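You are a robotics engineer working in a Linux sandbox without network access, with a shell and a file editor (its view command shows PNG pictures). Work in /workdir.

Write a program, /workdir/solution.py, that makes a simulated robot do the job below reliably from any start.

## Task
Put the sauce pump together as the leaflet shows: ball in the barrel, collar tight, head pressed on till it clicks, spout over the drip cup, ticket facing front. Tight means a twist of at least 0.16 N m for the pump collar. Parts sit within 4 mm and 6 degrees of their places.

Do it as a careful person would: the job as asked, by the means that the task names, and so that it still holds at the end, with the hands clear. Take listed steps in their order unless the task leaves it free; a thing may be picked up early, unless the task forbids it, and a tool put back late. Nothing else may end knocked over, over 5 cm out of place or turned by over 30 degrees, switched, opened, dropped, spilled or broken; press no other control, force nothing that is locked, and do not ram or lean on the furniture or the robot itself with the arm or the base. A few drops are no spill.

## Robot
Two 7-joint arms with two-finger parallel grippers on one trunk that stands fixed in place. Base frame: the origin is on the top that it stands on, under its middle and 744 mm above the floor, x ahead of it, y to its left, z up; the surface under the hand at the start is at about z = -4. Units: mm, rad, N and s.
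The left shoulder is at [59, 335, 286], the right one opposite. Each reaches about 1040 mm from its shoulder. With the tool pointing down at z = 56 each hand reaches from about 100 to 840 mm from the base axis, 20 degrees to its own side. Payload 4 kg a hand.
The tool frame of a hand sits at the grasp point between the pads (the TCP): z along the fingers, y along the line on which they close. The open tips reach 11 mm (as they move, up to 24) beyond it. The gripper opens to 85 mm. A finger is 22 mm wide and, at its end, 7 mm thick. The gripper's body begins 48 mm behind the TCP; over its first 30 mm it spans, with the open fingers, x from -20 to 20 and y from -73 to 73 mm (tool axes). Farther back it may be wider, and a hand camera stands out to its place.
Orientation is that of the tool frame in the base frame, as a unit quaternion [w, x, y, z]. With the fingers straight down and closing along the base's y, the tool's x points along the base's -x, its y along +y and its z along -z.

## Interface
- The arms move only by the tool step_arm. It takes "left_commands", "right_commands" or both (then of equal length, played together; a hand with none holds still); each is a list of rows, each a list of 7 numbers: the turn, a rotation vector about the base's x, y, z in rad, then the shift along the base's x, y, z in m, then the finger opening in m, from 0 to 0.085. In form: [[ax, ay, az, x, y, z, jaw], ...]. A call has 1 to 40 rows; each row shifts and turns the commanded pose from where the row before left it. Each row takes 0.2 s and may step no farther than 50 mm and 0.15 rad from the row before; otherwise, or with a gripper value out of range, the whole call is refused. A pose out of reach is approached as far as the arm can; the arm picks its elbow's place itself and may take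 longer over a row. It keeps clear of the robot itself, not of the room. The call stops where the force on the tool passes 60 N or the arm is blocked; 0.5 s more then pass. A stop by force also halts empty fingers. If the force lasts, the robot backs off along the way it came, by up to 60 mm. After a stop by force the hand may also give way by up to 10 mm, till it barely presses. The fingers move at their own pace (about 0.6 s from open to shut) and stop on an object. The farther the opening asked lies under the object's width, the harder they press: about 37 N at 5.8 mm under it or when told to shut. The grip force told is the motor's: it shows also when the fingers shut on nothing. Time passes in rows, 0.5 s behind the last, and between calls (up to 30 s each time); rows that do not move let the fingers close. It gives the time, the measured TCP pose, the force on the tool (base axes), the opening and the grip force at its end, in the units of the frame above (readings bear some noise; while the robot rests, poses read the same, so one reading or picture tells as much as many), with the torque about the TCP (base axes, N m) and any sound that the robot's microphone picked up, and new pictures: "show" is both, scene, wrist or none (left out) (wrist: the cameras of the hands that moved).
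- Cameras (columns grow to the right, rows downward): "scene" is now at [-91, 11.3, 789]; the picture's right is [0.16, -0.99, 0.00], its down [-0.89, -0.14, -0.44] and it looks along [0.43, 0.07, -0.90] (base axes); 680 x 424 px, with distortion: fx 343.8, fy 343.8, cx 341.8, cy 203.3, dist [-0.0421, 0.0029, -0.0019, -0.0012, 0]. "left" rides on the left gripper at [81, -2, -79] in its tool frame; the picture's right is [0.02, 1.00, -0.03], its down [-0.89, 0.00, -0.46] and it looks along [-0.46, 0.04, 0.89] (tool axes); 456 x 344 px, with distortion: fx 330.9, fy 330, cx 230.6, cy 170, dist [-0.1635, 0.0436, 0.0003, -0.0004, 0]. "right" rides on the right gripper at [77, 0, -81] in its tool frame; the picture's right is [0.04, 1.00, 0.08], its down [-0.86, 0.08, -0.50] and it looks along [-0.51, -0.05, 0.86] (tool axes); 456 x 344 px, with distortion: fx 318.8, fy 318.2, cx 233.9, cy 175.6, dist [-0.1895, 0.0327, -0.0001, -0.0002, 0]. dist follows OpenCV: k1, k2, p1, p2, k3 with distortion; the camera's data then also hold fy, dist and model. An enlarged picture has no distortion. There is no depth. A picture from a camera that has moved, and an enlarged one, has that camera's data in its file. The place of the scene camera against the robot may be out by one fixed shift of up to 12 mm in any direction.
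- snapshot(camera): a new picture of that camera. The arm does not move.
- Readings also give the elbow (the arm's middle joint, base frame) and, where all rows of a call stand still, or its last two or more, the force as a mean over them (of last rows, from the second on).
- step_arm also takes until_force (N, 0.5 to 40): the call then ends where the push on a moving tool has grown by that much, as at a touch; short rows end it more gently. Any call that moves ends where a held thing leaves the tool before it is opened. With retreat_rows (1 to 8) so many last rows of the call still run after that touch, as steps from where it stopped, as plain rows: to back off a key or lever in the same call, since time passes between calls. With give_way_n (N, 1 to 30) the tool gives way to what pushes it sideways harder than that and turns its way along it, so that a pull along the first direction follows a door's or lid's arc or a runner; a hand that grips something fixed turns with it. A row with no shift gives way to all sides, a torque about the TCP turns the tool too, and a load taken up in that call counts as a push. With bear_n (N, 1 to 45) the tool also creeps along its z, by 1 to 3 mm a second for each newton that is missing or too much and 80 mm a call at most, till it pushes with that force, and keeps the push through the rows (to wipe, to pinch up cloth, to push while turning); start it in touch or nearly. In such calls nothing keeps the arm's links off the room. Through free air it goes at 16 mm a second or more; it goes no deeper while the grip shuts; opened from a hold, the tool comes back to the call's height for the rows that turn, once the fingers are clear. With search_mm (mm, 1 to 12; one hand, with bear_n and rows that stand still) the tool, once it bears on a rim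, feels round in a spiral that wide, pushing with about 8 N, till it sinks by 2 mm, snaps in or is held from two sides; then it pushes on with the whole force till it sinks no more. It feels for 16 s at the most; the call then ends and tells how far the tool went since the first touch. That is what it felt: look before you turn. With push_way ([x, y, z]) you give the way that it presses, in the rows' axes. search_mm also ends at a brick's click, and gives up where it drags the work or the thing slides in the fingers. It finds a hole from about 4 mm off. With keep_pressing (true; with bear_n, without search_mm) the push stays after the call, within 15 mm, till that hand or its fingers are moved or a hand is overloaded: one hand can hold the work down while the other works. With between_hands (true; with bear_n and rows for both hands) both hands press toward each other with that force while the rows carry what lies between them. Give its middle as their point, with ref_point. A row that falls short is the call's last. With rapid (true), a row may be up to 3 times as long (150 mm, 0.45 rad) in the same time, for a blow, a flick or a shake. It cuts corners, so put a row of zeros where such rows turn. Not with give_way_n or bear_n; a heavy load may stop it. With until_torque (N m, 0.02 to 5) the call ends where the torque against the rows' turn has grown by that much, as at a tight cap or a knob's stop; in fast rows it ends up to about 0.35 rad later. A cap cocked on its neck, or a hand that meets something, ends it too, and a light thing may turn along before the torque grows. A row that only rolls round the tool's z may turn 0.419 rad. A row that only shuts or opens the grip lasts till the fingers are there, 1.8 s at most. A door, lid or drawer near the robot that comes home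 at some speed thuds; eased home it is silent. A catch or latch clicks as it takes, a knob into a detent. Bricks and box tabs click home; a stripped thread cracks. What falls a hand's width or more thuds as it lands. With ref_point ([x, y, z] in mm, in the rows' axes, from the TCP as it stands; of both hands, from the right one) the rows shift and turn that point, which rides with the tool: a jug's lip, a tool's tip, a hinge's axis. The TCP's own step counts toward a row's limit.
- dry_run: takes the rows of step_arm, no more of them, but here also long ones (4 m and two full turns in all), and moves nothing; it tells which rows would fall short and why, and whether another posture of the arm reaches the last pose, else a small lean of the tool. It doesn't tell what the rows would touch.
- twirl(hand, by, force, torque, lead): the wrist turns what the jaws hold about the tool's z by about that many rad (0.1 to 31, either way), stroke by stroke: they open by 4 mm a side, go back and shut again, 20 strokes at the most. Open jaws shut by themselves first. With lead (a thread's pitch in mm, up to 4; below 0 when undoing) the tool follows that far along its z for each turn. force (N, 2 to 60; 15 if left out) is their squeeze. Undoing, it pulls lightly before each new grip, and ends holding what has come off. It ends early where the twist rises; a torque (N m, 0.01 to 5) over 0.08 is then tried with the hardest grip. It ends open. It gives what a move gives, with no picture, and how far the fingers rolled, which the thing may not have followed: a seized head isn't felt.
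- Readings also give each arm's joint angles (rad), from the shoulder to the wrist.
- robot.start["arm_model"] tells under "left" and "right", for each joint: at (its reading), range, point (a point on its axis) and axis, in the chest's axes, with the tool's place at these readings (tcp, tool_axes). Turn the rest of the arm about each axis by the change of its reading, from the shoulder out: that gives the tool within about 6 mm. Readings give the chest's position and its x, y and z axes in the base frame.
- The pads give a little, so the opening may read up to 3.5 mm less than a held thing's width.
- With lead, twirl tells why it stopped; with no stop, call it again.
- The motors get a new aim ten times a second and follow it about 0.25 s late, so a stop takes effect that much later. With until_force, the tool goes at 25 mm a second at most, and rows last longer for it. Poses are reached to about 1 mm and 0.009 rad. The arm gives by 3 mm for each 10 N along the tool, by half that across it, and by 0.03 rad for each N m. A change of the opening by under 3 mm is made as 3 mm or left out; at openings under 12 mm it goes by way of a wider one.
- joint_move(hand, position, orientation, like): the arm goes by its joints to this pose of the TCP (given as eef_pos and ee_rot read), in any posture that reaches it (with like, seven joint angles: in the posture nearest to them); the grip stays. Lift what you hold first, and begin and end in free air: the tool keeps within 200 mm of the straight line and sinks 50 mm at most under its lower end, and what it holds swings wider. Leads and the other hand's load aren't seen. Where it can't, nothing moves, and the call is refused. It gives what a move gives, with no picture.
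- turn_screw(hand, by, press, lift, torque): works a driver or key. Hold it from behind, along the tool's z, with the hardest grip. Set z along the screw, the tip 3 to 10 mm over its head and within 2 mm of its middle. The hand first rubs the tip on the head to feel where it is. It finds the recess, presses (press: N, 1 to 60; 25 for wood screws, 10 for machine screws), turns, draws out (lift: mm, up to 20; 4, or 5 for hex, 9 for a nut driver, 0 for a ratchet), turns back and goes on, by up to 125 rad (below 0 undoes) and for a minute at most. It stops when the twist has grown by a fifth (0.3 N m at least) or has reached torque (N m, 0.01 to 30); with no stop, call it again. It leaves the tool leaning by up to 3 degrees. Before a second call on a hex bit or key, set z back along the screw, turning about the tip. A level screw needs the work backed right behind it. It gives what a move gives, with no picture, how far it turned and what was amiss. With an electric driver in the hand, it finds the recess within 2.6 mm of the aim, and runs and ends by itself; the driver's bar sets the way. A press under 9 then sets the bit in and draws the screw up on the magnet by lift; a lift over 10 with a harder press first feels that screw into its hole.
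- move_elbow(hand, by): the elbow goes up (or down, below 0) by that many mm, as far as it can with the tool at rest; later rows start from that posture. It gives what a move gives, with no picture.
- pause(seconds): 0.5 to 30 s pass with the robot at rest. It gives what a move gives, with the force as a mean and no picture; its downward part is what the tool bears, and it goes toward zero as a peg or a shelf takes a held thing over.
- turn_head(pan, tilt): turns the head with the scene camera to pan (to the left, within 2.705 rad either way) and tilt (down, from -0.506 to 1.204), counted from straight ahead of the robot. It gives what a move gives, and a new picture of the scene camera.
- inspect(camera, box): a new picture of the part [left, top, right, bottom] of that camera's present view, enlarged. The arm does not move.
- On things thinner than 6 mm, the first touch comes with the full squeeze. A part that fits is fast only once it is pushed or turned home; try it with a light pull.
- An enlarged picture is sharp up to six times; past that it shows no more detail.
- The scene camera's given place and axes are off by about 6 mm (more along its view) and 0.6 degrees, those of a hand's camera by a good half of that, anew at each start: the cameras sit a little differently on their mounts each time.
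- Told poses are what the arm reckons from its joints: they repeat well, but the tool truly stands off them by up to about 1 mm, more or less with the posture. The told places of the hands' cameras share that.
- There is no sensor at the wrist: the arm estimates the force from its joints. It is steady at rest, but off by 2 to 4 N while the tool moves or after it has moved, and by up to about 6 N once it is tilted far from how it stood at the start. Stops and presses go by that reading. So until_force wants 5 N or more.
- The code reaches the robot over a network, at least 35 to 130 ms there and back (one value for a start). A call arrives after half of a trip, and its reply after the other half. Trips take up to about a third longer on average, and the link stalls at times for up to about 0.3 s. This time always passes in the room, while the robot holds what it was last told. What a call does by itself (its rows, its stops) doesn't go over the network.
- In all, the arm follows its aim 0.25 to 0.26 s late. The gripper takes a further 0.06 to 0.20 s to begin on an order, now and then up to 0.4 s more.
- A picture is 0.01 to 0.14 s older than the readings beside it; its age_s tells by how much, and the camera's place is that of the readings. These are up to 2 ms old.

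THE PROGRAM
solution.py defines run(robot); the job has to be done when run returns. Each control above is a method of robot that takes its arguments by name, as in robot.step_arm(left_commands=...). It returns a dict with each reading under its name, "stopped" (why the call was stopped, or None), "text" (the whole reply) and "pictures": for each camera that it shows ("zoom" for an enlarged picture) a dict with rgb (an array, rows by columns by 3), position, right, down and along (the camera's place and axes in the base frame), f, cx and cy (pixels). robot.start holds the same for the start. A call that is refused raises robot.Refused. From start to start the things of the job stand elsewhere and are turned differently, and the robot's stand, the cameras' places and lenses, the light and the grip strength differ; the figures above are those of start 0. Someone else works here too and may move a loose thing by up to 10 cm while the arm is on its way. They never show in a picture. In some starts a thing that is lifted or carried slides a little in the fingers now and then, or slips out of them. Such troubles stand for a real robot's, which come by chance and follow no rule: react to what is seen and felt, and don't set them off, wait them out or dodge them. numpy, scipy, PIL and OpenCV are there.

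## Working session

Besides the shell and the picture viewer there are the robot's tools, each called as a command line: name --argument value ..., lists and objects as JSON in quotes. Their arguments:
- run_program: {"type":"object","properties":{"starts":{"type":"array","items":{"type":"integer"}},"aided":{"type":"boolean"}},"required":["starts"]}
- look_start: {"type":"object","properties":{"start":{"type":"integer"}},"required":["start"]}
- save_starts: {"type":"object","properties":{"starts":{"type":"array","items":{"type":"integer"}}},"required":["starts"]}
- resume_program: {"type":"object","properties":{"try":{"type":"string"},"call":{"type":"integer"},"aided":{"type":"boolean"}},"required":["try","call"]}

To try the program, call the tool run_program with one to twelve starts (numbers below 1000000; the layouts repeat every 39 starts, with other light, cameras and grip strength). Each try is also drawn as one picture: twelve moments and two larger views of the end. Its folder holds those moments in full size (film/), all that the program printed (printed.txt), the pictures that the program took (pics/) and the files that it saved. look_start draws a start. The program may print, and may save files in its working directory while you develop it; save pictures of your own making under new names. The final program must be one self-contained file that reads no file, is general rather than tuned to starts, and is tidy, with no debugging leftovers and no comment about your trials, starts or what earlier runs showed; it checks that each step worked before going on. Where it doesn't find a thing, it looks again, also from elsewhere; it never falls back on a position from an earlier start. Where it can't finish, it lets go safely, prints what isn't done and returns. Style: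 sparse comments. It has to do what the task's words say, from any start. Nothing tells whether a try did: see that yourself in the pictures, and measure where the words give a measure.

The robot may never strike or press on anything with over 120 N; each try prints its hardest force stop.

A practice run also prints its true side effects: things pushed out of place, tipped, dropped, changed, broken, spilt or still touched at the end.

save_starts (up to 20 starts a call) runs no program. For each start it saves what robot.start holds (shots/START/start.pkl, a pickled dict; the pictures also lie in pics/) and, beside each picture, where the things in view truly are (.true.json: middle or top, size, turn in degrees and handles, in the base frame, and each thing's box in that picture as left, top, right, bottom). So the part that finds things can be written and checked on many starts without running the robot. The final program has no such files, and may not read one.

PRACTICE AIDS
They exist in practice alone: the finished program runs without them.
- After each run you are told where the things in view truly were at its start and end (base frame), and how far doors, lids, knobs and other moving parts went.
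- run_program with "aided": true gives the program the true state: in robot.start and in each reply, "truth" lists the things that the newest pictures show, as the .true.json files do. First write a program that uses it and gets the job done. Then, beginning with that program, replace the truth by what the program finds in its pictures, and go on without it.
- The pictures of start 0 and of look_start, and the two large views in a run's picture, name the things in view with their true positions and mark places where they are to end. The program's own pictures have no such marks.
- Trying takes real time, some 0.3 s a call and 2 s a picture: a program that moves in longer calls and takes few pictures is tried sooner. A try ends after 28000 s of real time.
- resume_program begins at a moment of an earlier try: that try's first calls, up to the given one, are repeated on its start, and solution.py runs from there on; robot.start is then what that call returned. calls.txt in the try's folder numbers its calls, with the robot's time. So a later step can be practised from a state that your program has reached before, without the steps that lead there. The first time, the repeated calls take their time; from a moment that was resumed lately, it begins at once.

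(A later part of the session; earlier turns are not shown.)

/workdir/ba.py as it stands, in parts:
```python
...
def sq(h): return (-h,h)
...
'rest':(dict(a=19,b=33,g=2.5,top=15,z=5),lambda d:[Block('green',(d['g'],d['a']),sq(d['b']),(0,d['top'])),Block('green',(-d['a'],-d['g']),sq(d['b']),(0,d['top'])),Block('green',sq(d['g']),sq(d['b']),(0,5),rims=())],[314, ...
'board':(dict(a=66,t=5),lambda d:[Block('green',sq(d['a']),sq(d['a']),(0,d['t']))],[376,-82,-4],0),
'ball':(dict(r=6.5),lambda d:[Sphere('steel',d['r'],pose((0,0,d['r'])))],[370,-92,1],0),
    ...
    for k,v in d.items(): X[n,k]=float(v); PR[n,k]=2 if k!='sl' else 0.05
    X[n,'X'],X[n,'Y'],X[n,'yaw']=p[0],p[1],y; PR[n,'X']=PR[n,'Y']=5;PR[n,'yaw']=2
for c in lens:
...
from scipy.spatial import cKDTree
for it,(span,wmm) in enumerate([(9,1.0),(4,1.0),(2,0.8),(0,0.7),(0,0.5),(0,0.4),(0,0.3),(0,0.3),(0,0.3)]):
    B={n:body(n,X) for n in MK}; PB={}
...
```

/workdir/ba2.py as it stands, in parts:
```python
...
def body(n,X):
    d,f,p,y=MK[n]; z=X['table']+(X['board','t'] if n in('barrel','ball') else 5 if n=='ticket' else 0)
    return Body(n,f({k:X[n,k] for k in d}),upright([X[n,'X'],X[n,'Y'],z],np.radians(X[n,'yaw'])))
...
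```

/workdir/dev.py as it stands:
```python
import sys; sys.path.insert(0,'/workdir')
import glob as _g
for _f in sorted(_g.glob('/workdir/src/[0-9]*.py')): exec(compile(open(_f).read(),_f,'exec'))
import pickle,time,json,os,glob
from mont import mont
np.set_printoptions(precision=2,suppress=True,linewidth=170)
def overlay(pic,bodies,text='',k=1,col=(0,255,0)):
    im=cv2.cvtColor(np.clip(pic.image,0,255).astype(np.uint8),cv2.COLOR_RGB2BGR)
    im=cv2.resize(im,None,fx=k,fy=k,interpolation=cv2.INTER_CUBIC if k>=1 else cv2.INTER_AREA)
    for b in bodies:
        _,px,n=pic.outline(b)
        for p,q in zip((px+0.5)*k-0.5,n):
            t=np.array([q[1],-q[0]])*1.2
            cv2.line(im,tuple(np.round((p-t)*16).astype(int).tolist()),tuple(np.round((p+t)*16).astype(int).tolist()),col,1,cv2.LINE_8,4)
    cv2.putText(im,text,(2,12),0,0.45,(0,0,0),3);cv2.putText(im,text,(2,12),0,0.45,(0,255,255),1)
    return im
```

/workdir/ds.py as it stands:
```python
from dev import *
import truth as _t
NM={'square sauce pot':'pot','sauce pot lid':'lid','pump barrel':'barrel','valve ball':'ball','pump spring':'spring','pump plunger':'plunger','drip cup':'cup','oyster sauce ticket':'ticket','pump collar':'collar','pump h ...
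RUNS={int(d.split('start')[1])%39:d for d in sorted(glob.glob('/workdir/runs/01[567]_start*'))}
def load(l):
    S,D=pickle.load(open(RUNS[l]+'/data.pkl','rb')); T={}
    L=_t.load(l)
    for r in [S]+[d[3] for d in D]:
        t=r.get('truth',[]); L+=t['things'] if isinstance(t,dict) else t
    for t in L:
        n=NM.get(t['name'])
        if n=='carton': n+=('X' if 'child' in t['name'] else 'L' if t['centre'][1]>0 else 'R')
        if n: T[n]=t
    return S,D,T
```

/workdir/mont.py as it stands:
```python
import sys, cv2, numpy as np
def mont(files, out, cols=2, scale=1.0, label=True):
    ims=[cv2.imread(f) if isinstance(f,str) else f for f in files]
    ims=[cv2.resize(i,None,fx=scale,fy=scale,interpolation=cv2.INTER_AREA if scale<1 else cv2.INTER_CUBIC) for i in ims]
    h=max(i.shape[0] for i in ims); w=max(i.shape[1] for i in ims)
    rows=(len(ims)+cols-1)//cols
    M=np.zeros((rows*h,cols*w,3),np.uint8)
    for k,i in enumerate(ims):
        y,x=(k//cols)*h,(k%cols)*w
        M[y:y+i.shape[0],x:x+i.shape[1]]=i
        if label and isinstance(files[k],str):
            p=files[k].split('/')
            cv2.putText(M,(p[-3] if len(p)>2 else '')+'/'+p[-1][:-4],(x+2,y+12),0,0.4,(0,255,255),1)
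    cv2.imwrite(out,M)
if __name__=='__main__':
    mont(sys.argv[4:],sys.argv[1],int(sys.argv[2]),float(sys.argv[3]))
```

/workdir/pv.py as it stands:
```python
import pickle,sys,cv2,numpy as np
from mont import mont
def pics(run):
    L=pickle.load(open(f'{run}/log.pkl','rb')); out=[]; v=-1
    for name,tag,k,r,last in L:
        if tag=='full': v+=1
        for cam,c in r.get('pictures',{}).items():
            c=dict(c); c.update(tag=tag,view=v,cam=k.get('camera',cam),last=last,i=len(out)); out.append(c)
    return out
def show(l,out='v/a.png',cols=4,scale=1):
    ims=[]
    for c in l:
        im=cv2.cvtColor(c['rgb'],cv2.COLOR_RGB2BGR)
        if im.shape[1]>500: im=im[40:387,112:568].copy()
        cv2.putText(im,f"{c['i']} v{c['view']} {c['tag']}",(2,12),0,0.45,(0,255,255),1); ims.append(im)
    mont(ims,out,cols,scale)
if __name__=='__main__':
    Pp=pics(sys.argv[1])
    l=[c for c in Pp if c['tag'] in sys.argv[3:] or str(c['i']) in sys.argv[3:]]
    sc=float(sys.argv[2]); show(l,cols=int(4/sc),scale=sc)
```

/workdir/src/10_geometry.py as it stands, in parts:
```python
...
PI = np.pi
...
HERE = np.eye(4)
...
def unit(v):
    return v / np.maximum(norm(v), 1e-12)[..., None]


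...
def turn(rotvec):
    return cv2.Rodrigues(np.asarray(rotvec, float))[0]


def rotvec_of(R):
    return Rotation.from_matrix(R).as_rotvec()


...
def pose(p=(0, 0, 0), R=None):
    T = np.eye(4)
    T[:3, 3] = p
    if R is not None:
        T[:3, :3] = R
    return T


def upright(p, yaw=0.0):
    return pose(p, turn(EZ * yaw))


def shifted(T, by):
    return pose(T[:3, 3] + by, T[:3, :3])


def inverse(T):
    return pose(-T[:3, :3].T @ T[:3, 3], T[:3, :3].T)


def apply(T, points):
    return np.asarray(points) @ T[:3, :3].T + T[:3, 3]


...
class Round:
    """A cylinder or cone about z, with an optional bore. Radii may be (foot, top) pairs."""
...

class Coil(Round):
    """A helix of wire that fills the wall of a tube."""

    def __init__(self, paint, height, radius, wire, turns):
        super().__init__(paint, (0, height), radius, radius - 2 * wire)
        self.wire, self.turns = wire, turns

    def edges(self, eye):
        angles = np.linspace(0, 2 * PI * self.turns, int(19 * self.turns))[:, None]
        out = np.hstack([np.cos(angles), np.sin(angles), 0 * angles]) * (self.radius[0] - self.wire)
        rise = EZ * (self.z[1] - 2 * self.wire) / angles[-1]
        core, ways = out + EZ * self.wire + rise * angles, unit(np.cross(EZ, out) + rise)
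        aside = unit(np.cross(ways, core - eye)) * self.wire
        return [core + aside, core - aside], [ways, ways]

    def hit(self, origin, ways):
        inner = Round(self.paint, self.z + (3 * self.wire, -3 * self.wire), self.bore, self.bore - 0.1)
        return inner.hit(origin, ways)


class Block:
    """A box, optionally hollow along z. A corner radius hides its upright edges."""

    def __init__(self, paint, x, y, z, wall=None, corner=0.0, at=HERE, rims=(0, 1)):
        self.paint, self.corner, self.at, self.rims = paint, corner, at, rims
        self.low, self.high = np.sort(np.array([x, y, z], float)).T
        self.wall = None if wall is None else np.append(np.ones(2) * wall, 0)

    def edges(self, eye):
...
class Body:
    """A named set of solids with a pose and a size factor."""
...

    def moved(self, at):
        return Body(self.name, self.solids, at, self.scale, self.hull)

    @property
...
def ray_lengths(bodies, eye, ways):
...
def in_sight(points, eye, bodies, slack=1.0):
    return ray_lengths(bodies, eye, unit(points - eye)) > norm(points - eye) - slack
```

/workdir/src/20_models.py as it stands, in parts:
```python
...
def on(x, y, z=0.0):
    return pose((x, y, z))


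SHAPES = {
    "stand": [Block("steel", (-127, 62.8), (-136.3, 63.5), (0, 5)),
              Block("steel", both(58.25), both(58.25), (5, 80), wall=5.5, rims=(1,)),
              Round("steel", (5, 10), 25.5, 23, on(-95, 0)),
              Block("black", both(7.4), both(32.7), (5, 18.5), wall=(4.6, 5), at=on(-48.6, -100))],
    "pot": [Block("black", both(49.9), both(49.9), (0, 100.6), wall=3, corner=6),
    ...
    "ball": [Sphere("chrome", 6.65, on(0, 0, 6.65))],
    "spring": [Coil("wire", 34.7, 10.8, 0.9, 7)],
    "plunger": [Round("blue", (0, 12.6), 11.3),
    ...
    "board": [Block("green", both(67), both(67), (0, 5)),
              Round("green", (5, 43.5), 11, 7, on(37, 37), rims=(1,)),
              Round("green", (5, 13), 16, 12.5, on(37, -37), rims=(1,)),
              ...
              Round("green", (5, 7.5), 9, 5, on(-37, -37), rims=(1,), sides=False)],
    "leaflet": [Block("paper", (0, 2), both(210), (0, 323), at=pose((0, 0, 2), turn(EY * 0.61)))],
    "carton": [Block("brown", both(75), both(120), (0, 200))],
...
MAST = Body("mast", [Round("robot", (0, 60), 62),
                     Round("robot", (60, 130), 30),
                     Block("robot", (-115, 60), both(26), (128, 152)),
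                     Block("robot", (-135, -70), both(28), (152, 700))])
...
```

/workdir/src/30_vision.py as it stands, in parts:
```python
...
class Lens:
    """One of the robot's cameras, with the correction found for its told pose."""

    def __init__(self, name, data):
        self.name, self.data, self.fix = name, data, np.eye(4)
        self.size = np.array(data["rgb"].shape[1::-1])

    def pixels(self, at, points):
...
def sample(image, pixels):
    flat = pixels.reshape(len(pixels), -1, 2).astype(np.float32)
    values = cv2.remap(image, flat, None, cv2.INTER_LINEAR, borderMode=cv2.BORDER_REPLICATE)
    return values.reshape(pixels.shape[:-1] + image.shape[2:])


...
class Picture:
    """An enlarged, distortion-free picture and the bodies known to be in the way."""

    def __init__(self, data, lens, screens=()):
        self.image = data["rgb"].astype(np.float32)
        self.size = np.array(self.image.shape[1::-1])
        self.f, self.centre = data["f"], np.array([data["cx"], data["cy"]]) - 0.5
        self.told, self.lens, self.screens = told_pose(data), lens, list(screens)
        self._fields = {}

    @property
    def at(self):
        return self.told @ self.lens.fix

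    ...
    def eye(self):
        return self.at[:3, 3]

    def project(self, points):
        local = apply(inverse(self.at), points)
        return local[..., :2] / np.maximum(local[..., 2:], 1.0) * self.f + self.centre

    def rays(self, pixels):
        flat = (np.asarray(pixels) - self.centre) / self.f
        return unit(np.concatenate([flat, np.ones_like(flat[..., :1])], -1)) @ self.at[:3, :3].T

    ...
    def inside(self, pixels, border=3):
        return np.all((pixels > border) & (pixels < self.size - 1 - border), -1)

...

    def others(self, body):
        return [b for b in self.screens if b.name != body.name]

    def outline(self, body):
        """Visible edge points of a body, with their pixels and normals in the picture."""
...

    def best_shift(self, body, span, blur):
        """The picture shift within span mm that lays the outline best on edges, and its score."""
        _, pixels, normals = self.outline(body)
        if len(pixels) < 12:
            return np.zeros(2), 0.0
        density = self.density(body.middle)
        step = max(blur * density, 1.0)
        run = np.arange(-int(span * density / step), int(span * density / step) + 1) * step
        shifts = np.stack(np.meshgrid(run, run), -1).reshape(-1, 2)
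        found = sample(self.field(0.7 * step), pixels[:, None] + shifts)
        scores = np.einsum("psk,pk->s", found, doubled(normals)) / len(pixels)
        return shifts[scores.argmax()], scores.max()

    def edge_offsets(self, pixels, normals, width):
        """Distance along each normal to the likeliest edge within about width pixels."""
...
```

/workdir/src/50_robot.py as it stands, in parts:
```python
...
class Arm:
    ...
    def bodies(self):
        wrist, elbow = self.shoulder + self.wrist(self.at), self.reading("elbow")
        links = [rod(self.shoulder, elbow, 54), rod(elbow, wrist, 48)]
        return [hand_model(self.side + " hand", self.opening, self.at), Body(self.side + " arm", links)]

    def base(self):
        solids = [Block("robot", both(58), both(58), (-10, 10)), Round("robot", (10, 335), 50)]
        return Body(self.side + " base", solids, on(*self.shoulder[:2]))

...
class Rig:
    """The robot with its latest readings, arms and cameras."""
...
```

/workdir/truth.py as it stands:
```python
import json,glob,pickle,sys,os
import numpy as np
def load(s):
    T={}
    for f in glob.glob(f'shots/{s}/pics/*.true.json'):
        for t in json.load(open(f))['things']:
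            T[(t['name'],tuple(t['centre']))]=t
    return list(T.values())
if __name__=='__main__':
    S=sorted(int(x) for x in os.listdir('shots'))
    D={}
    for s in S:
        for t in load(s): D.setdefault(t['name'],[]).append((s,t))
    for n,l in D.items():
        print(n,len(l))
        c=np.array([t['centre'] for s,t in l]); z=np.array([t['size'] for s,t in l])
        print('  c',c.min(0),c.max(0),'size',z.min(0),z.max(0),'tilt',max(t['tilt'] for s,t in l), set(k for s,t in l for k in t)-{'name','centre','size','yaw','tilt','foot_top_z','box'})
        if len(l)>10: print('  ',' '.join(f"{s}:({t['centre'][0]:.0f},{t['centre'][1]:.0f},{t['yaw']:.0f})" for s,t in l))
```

View /workdir/v/a.png

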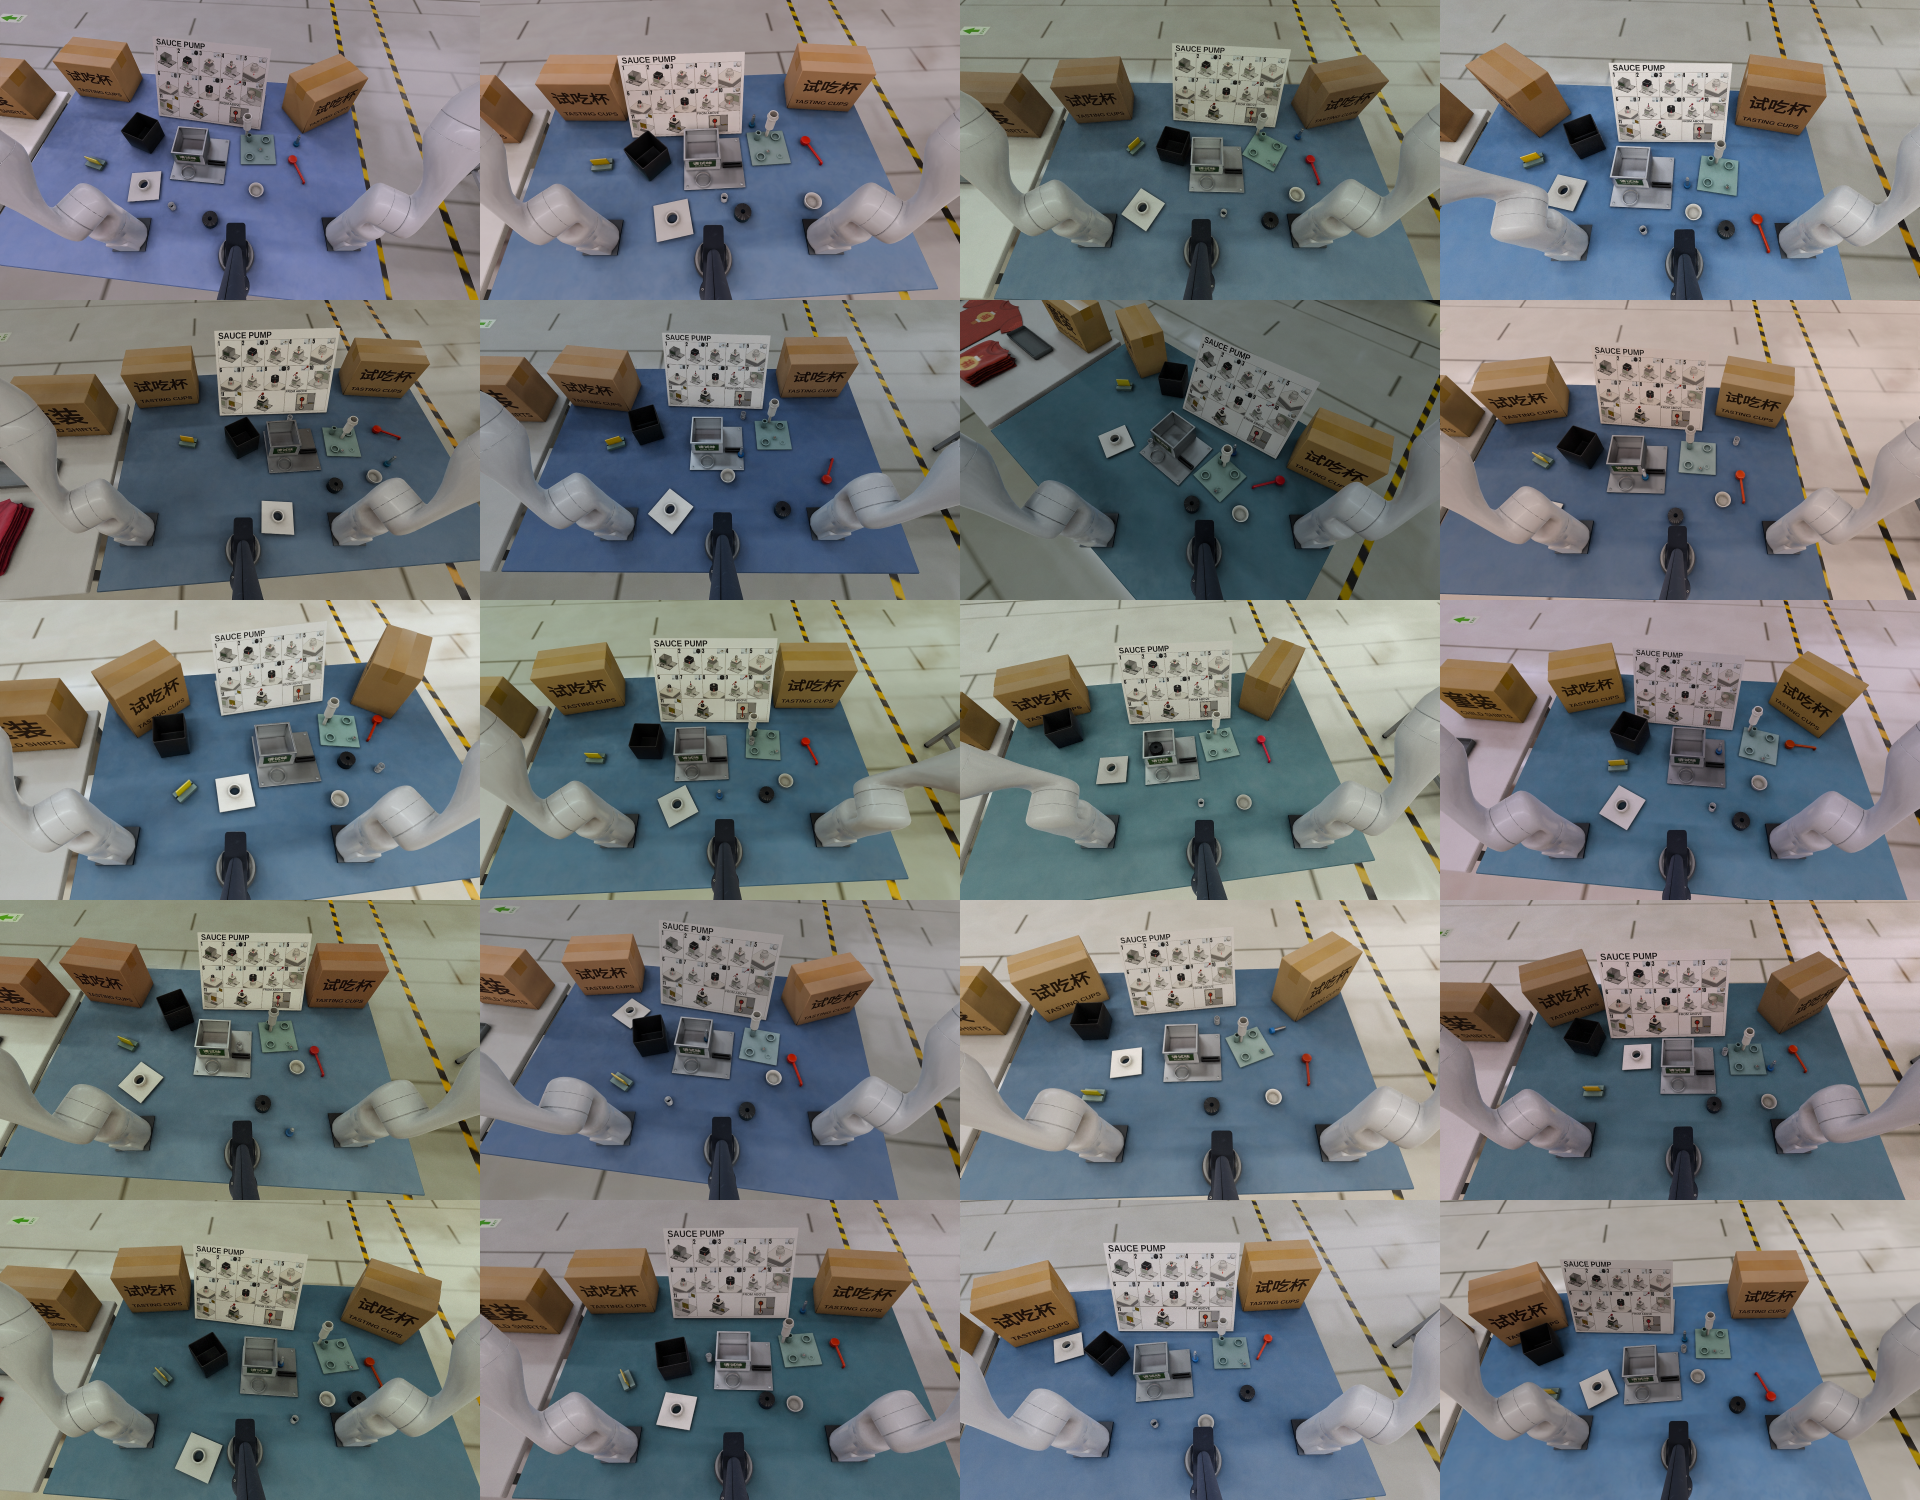

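```bash
cd /workdir && python3 - <<'E'
s=open('src/10_geometry.py').read()
s=s.replace('''    def moved(self, at):
        return Body(self.name, self.solids, at, self.scale, self.hull)
''','''    def moved(self, at, scale=None):
        return Body(self.name, self.solids, at, scale or self.scale, self.hull)
''')
open('src/10_geometry.py','w').write(s)
s=open('src/30_vision.py').read()
s=s.replace('''        self.f, self.centre = data["f"], np.array([data["cx"], data["cy"]]) - 0.5
''','''        self.f, self.told_centre = data["f"], np.array([data["cx"], data["cy"]]) - 0.5
        self.centre = self.told_centre
''')
open('src/30_vision.py','w').write(s)
s=open('ba.py').read()
s=s.replace("""'board':(dict(a=66,t=5),lambda d:[Block('green',sq(d['a']),sq(d['a']),(0,d['t']))],[376,-82,-4],0),""",
"""'board':(dict(a=66,t=5,x1=36,y1=36,h1=42.5,o1=10,i1=6.5,x2=36,y2=-36,h2=13,o2=15.5,i2=12,x3=-36,y3=36,h3=13,o3=15.5,i3=12,x4=-36,y4=-36,h4=7.5,o4=9,i4=5),lambda d:[Block('green',sq(d['a']),sq(d['a']),(0,d['t']))]+[Round('green',(d['t'],d['h'+k]),d['o'+k],d['i'+k],on(d['x'+k],d['y'+k])) for k in '1234'],[376,-82,-4],0),
'spring':(dict(h=34,r=10.5,w=0.9,n=7.02),lambda d:[Coil('wire',d['h'],d['r'],d['w'],d['n'])],[150,214,-4],float(os.environ.get('PH',-60))),""")
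s=s.replace("TAG={","TAG={'spring':['spring'],").replace("PR[n,'yaw']=2","PR[n,'yaw']=2 if n!='spring' else 50")
s=s.replace("[(9,1.0),(4,1.0),(2,0.8),","[(9,1.5),(4,1.5),(2,1.5),(2,0.8),")
open('ba.py','w').write(s)
E
sed -i 's/^DOWN=.*/DOWN=np.diag([-1.,1,-1])/' probe_lib.py; time python3 ba.py 21 49 110 5 15 39 | egrep '^(board|spring|table|ball)'
```

```text
table -3.4037899357624166
board 0.46 a=65.57 t=4.73 x1=37.99 y1=32.87 h1=42.80 o1=10.11 i1=6.20 x2=37.94 y2=-33.19 h2=12.56 o2=15.74 i2=11.92 x3=-37.19 y3=34.97 h3=12.45 o3=13.39 i3=13.39 x4=-37.61 y4=-33.14 h4=7.10 o4=9.04 i4=5.43 X=375.46 Y=-81.97 yaw=-0.17
spring 1.10 h=34.04 r=10.32 w=0.84 n=6.93 X=149.49 Y=214.60 yaw=-22.89
ball 0.69 r=6.50 X=369.18 Y=-91.49 yaw=0.00
real	0m31.916s
user	0m34.110s
sys	0m1.469s
```

View /workdir/v/a.png

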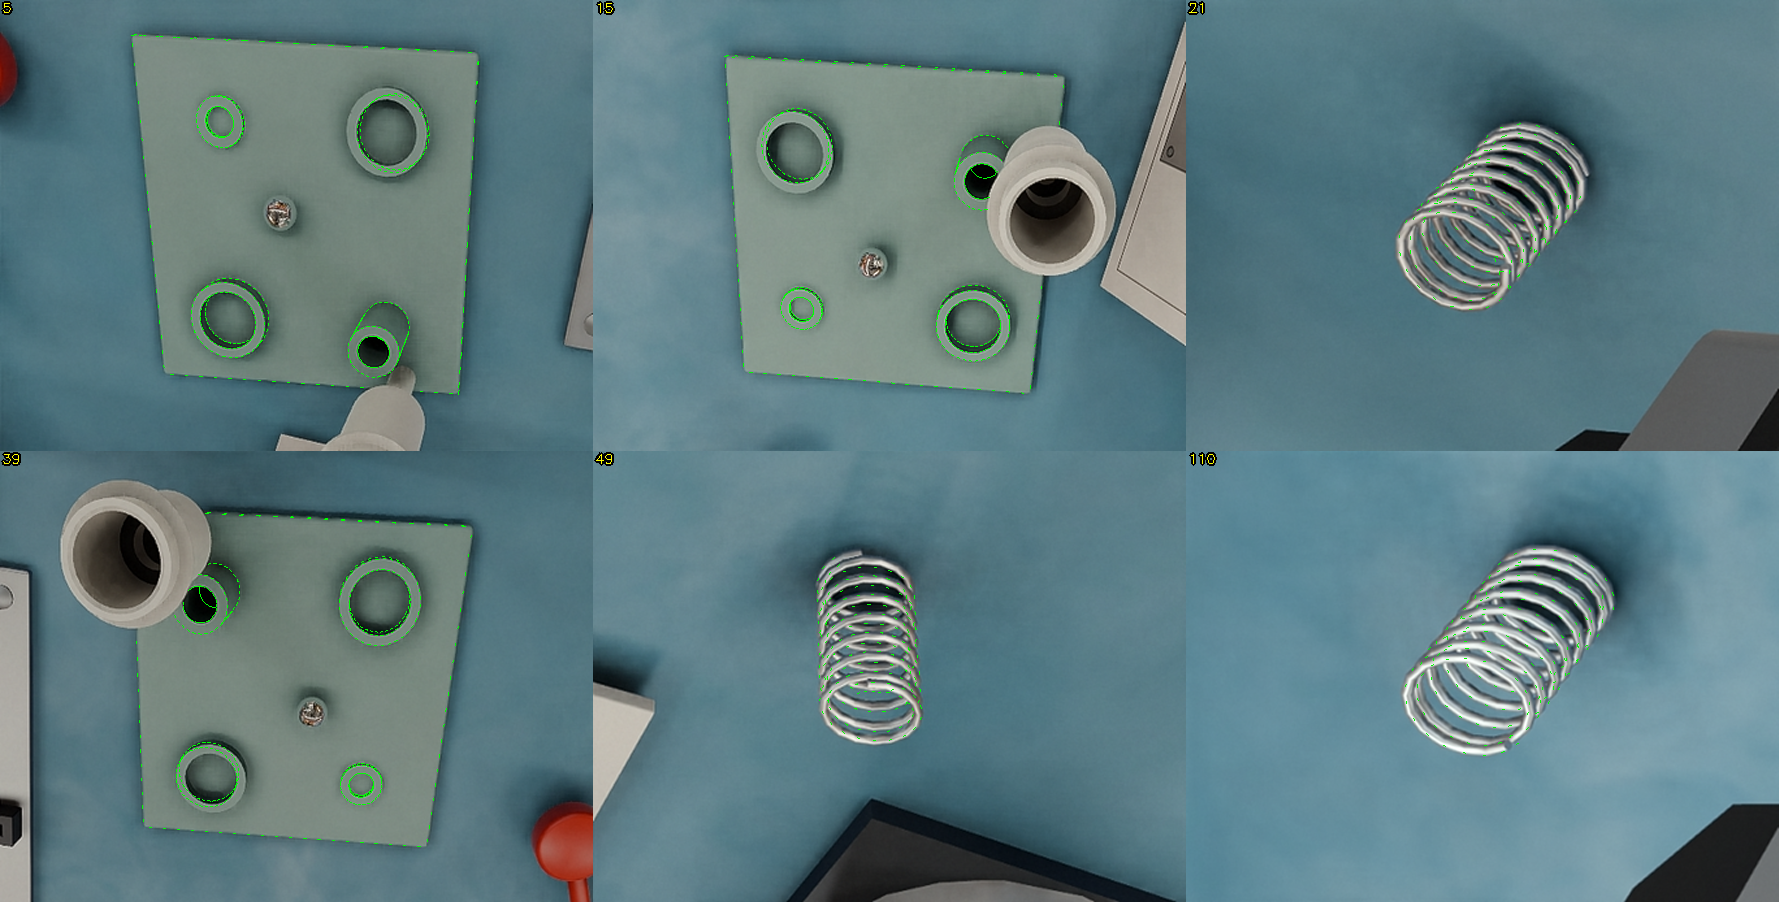

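```bash
cd /workdir && cat > t4.py <<'E'
from dev import *
import pv
X=pickle.load(open('ba0.pkl','rb'))
raw=pv.pics('runs/005_start0')
lens={c['cam']:Lens(c['cam'],c) for c in raw if c['tag']=='full'}
def six(a): return pose([X[a,k] for k in range(3)],turn([X[a,k]/1000 for k in range(3,6)]))
for c in lens: lens[c].fix=six(c)
def P(tag):
    o=[]
    for c in raw:
        if c['tag']==tag: p=Picture(c,lens[c['cam']]); p.told=p.told@six(c['view']); o.append(p)
    return o
if __name__=='__main__':
    # unwrap the cylinder surface, averaged over views
    a=np.radians(np.arange(0,720,1.0)); z=np.arange(38,-3,-0.1); ims=[]
    pts=np.stack(np.broadcast_arrays(149.49+9.5*np.cos(a)[None],214.6+9.5*np.sin(a)[None],z[:,None]-3.4),-1)
    acc=[]
    for p in P('spring'):
        v=sample(p.image,p.project(pts)); acc.append(v[...,0]/(v[...,2]+5))
    m=np.mean(acc,0); m=np.clip((m-0.6)*600,0,255).astype(np.uint8)
    im=cv2.cvtColor(m,cv2.COLOR_GRAY2BGR)
    cv2.imwrite('v/a.png',im)
E
python3 t4.py
```

```text
(no output)
```

View /workdir/v/a.png

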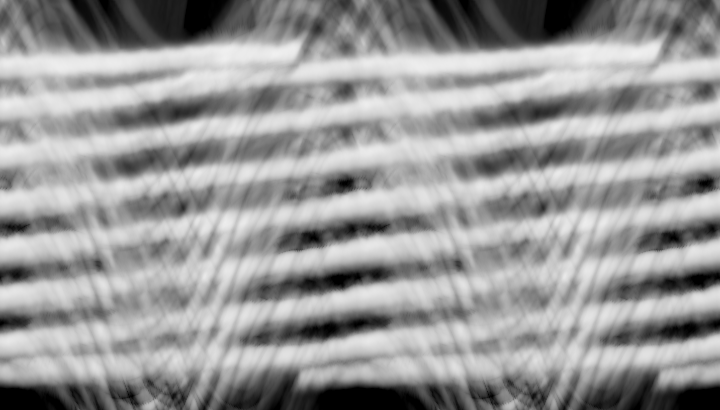

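```bash
cd /workdir && python3 - <<'E'
s=open('src/10_geometry.py').read()
a=s.index('class Coil'); b=s.index('class Block')
s=s[:a]+'''class Coil(Round):
    """A helix of wire. Its core passes the given heights after the given numbers of turns."""

    def __init__(self, paint, radius, wire, turns, heights):
        super().__init__(paint, (0, heights[-1] + wire), radius, radius - 2 * wire)
        run = np.linspace(0, turns[-1], 17 * turns[-1])
        core = np.c_[np.cos(2 * PI * run), np.sin(2 * PI * run)] * (radius - wire)
        self.core, self.wire = np.c_[core, np.interp(run, turns, heights)], wire
        self.veil = Round(paint, self.z + (3 * wire, -3 * wire), self.bore, self.bore - 0.1)

    def edges(self, eye):
        ways = unit(np.gradient(self.core, axis=0))
        aside = unit(np.cross(ways, self.core - eye)) * self.wire
        return [self.core + aside, self.core - aside], [ways, ways]

    def hit(self, origin, ways):
        return self.veil.hit(origin, ways)


'''+s[b:]
open('src/10_geometry.py','w').write(s)
s=open('src/20_models.py').read()
s=s.replace('Coil("wire", 34.7, 10.8, 0.9, 7)','Coil("wire", 10.6, 0.85, (0, 1, 7, 8), (0.85, 2.7, 32, 33.85))')
a=s.index('              Round("green", (5, 43.5)'); b=s.index('    "leaflet"')
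s=s[:a]+'''              Round("green", (5, 43.8), 10.3, 6.3, on(38.7, 33.8), rims=(1,)),
              Round("green", (5, 13), 16.1, 12.2, on(38.7, -33.8), rims=(1,)),
              Round("green", (5, 13), 15.7, 11.8, on(-38.7, 33.8), rims=(1,)),
              Round("green", (5, 7.3), 9.2, 5.5, on(-38.7, -33.8), rims=(1,), sides=False)],
'''+s[b:]
open('src/20_models.py','w').write(s)
s=open('ba.py').read()
s=s.replace("dict(h=34,r=10.5,w=0.9,n=7.02),lambda d:[Coil('wire',d['h'],d['r'],d['w'],d['n'])]","dict(a=0.85,b=2.7,c=31.3,h=33.2,r=10.4,w=0.85,e=1),lambda d:[Coil('wire',d['r'],d['w'],(0,d['e'],8-d['e'],8),(d['a'],d['b'],d['c'],d['h']))]")
s=s.replace("x3=-36,y3=36,h3=13,o3=15.5,i3=12","x3=-37.9,y3=33.1,h3=12.6,o3=15.3,i3=11.5").replace("[150,214,-4]","[149.5,214.6,-4]")
open('ba.py','w').write(s)
E
python3 ba.py 21 49 110 | egrep '^(board|spring|table)'
```

```text
table -3.393230527165976
board 0.60 a=65.55 t=4.83 x1=37.22 y1=34.95 h1=42.77 o1=8.35 i1=8.15 x2=37.93 y2=-33.21 h2=12.57 o2=15.75 i2=11.92 x3=-37.52 y3=32.85 h3=12.63 o3=15.28 i3=11.45 x4=-37.54 y4=-33.72 h4=5.85 o4=8.96 i4=5.26 X=375.46 Y=-81.94 yaw=-0.17
spring 0.46 a=0.66 b=2.96 c=31.18 h=32.99 r=10.11 w=0.52 e=0.99 X=149.53 Y=214.45 yaw=-50.96
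```

View /workdir/v/a.png

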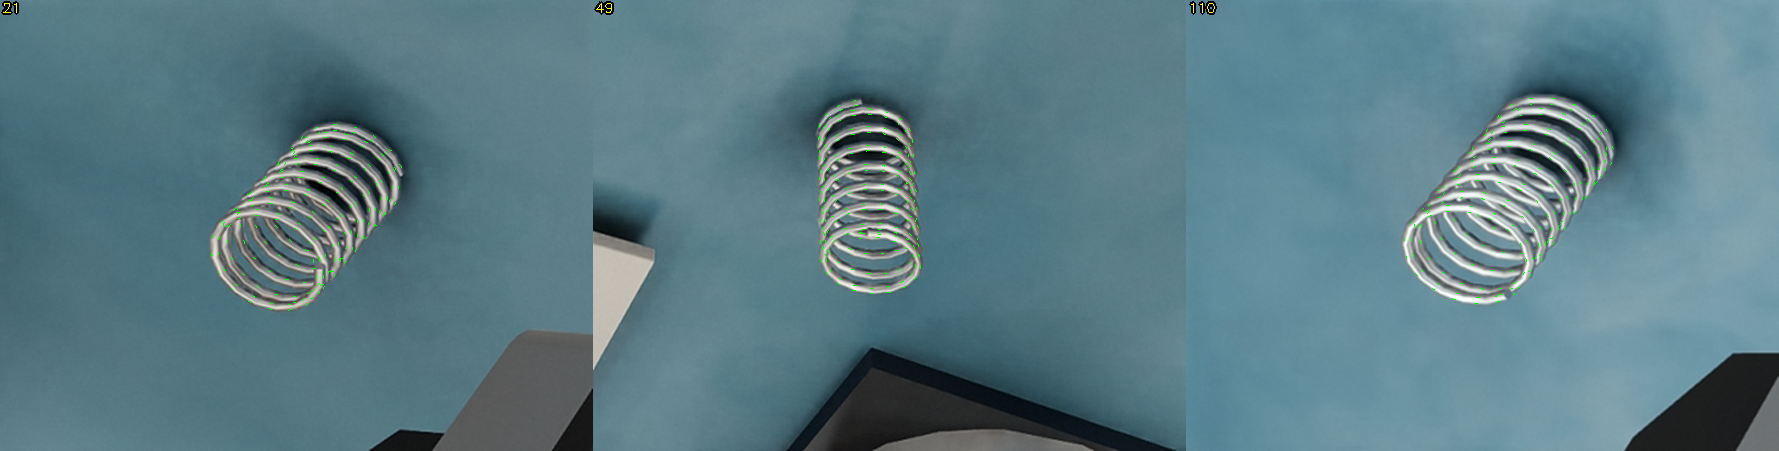

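```bash
cd /workdir && python3 - <<'E'
s=open('src/20_models.py').read()
s=s.replace('Coil("wire", 10.6, 0.85, (0, 1, 7, 8), (0.85, 2.7, 32, 33.85))','Coil("wire", 10.4, 0.6, (0, 1, 7, 8), (0.8, 2.95, 31.8, 33.9))')
open('src/20_models.py','w').write(s)
s=open('src/30_vision.py').read()
s=s.replace('''    def __init__(self, name, data):
        self.name, self.data, self.fix = name, data, np.eye(4)
''','''    def __init__(self, name, data):
        self.name, self.data, self.fix = name, data, HERE
        self.slack = 1.5 if name == "scene" else 0.3
''')
s=s.replace('''        self.centre = self.told_centre
''','''        self.centre, self.slack = self.told_centre, lens.slack
''')
s=s.replace('''    def best_shift(self''','''    def patches(self, body):
        """Pixels at which a body should show, and its paints there."""
        corners = self.project(body.corners)
        low, high = np.maximum(corners.min(0), 0), np.minimum(corners.max(0), self.size - 1)
        pixels = low + np.stack(np.meshgrid(*[np.linspace(0.02, 0.98, 22)] * 2), -1).reshape(-1, 2) * (high - low)
        ways = self.rays(pixels)
        hits = body.hits(self.eye, ways)
        keep = self.inside(pixels, 0) & (hits.min(0) < ray_lengths(self.others(body), self.eye, ways))
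        return pixels[keep], np.array([s.paint for s in body.solids])[hits.argmin(0)[keep]]

    def best_shift(self''')
s+='''
class Estimate:
    """A body being fitted. Shift and twist tell how far it may be off along and about the frame's axes."""

    def __init__(self, body, shift, twist, size=0.004, frame=None):
        self.prior = self.body = body
        self.frame = pose(body.origin) if frame is None else frame
        self.spread = np.r_[np.ones(3) * shift, np.ones(3) * twist, size] + 1e-5

    def set(self, values):
        change = self.frame @ pose(values[:3], turn(values[3:6])) @ inverse(self.frame)
        self.body = self.prior.moved(change @ self.prior.at, self.prior.scale * (1 + values[6]))

    def columns(self, points, leverage):
        axes, pivot = self.frame[:3, :3], apply(self.body.at @ inverse(self.prior.at), self.frame[:3, 3])
        growth = np.sum(leverage * (points - self.body.origin), 1)
        return np.c_[leverage @ axes, np.cross(points - pivot, leverage) @ axes, growth]


def fit(pictures, estimates, span=4.0, width=1.5, lenses=()):
    """Moves the estimates, and corrects the given lenses, till outlines lie on the pictures' edges.

    Outlines are first shifted as a whole by up to span mm; single edges are sought within width mm.
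    """
    spreads = ([e.spread for e in estimates] + [np.repeat([6, 0.01], 3)] * len(lenses)
               + [np.full(2, p.slack) for p in pictures])
    ends = np.cumsum([len(spread) for spread in spreads])
    slots = {id(thing): slice(end - len(spread), end)
             for thing, spread, end in zip([*estimates, *lenses, *pictures], spreads, ends)}
    stiffness, values = np.concatenate(spreads) ** -2.0, np.zeros(ends[-1])
    for lens in lenses:
        values[slots[id(lens)]] = np.r_[lens.fix[:3, 3], rotvec_of(lens.fix[:3, :3])]
    for span, width in zip((span, span / 3, 0, 0, 0, 0), np.geomspace(width, 0.3, 6)):
        rows, offsets, weights = [np.zeros((0, len(values)))], [[]], [[]]
        fitted = [e.body for e in estimates]
        for picture in pictures:
            picture.screens = [b for b in picture.screens if b.name not in [f.name for f in fitted]] + fitted
        for picture, estimate in itertools.product(pictures, estimates):
            points, pixels, normals = picture.outline(estimate.body)
            if len(points) < 12 or not picture.shows(estimate.body):
                continue
            density = picture.density(estimate.body.middle)
            shift, score = picture.best_shift(estimate.body, span, width / 2) if span else (np.zeros(2), 1)
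            offset, strength = picture.edge_offsets(pixels + shift, normals, max(width * density, 1.0))
            leverage, row = picture.leverage(points, pixels, normals), np.zeros((len(points), len(values)))
            row[:, slots[id(estimate)]] = estimate.columns(points, leverage)
            row[:, slots[id(picture)]] = normals * picture.density(fitted[0].middle)
            if picture.lens in lenses:
                moment, axes = np.cross(points - picture.eye, leverage), picture.at[:3, :3]
                row[:, slots[id(picture.lens)]] = -np.c_[leverage @ axes, moment @ axes]
            noise = np.hypot(0.4, 0.15 * density)
            rows.append(row / noise)
            offsets.append((offset + normals @ shift) / noise)
            weights.append(strength * min(1, 60 / len(points)) * np.clip(3 * score - 0.5, 0, 1))
        rows, offsets, weights = np.vstack(rows), np.concatenate(offsets), np.concatenate(weights)
        step = np.zeros(len(values))
        for softness in np.array((20, 8, 3, 1.5, 1) if span else (1.5, 1, 1)) * 3.5 * width:
            trust = weights / (1 + ((offsets - rows @ step) / softness) ** 2)
            step = np.linalg.solve(rows.T @ (rows * trust[:, None]) + np.diag(stiffness),
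                                   rows.T @ (trust * offsets) - stiffness * values)
        values += step
        for estimate in estimates:
            estimate.set(values[slots[id(estimate)]])
        for lens in lenses:
            lens.fix = pose(values[slots[id(lens)]][:3], turn(values[slots[id(lens)]][3:]))
        for picture in pictures:
            picture.centre = picture.told_centre + values[slots[id(picture)]] * picture.density(fitted[0].middle)
    return [e.body for e in estimates]


'''
s=s.replace('''    def __init__(self, data, lens, screens=()):''','''    def __init__(self, data, lens, screens=(), subjects=None):''')
s=s.replace('''        self._fields = {}
''','''        self.subjects, self._fields = subjects, {}
''')
s=s.replace('''    def others(self, body):''','''    def shows(self, body):
        return self.subjects is None or body.name in self.subjects

    def others(self, body):''')
open('src/30_vision.py','w').write(s)
E
cat >> ds.py <<'E'
def tbody(n,t,T):
    k=n[:6] if n.startswith('carton') else n
    sc=T['pot']['size'][2]/101*0.5+T['barrel']['size'][2]/128.9*0.5
    if k=='carton': sc=t['size'][2]/200
    if k=='leaflet': sc=t['size'][0]/420
    b=Body(n,SHAPES[k],upright((0,0,0),np.radians(t['yaw']+(0 if n=='spring' else 90))),sc)
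    if t['tilt']>45: return None
    c=b.middle
    return b.moved(shifted(b.at,np.r_[np.array(t['centre'][:2])-c[:2],t['foot_top_z'][0]]))
class FakeRobot:
    Refused=RuntimeError
    def __init__(s,S): s.start=S
def setup(l):
    S,D,T=load(l); rig=Rig(FakeRobot(S)); P=[]
    for tag,cam,d,r in D:
        rig.readings.update(r)
        lens=rig.scene if cam=='scene' else rig.arms[cam=='right'].lens
        p=Picture(d,lens,[b for a in rig.arms for b in a.bodies()+[a.base()]]+[MAST]); p.tag=tag; p.readings=r; P.append(p)
    return rig,P,T
E
cat > t5.py <<'E'
from ds import *
out=[]
for l in range(20):
    rig,P,T=setup(l); B=[b for b in (tbody(n,t,T) for n,t in T.items() if n!='cartonX') if b]
    t0=time.time()
    for p in P:
        if p.tag not in('survey','hand'): continue
        p.screens+=B
        big=[b for b in B if b.name in('pot','lid','board','cup','collar','head','barrel')]
        fit([p],[Estimate(b,0.5,0.005) for b in big],span=22,width=4,lenses=[p.lens])
        for b in B:
            if len(p.outline(b)[0])<20: continue
            b=fit([p],[Estimate(b,(4,4,0.5),(0,0,0.02))],span=4 if b.reach<100 else 15)[0]
            px,pa=p.patches(b); v=sample(p.image,px) if len(px) else None
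            for a in set(pa):
                if (pa==a).sum()>15: out.append((l,P.index(p),b.name,a,v[pa==a]))
        g=np.stack(np.meshgrid(np.arange(80,420,15),np.arange(-300,300,15),[-4]),-1).reshape(-1,3).astype(float)
        px=p.project(g); k=p.inside(px)&in_sight(g,p.eye,p.screens); out.append((l,P.index(p),'table','table',sample(p.image,px[k])))
        if l==5 and p.tag=='survey': cv2.imwrite('v/a.png',overlay(p,B+p.screens[1:3]+[MAST],k=1)[150:1150,100:1700])
    print(l,round(time.time()-t0),end=' ')
pickle.dump(out,open('col.pkl','wb'))
E
python3 t5.py
```

```text
0 4 1 4 2 3 3 4 4 3 5 4 6 4 7 4 8 4 9 4 10 4 11 4 12 4 13 4 14 4 15 4 16 4 17 4 18 4 19 4 
```

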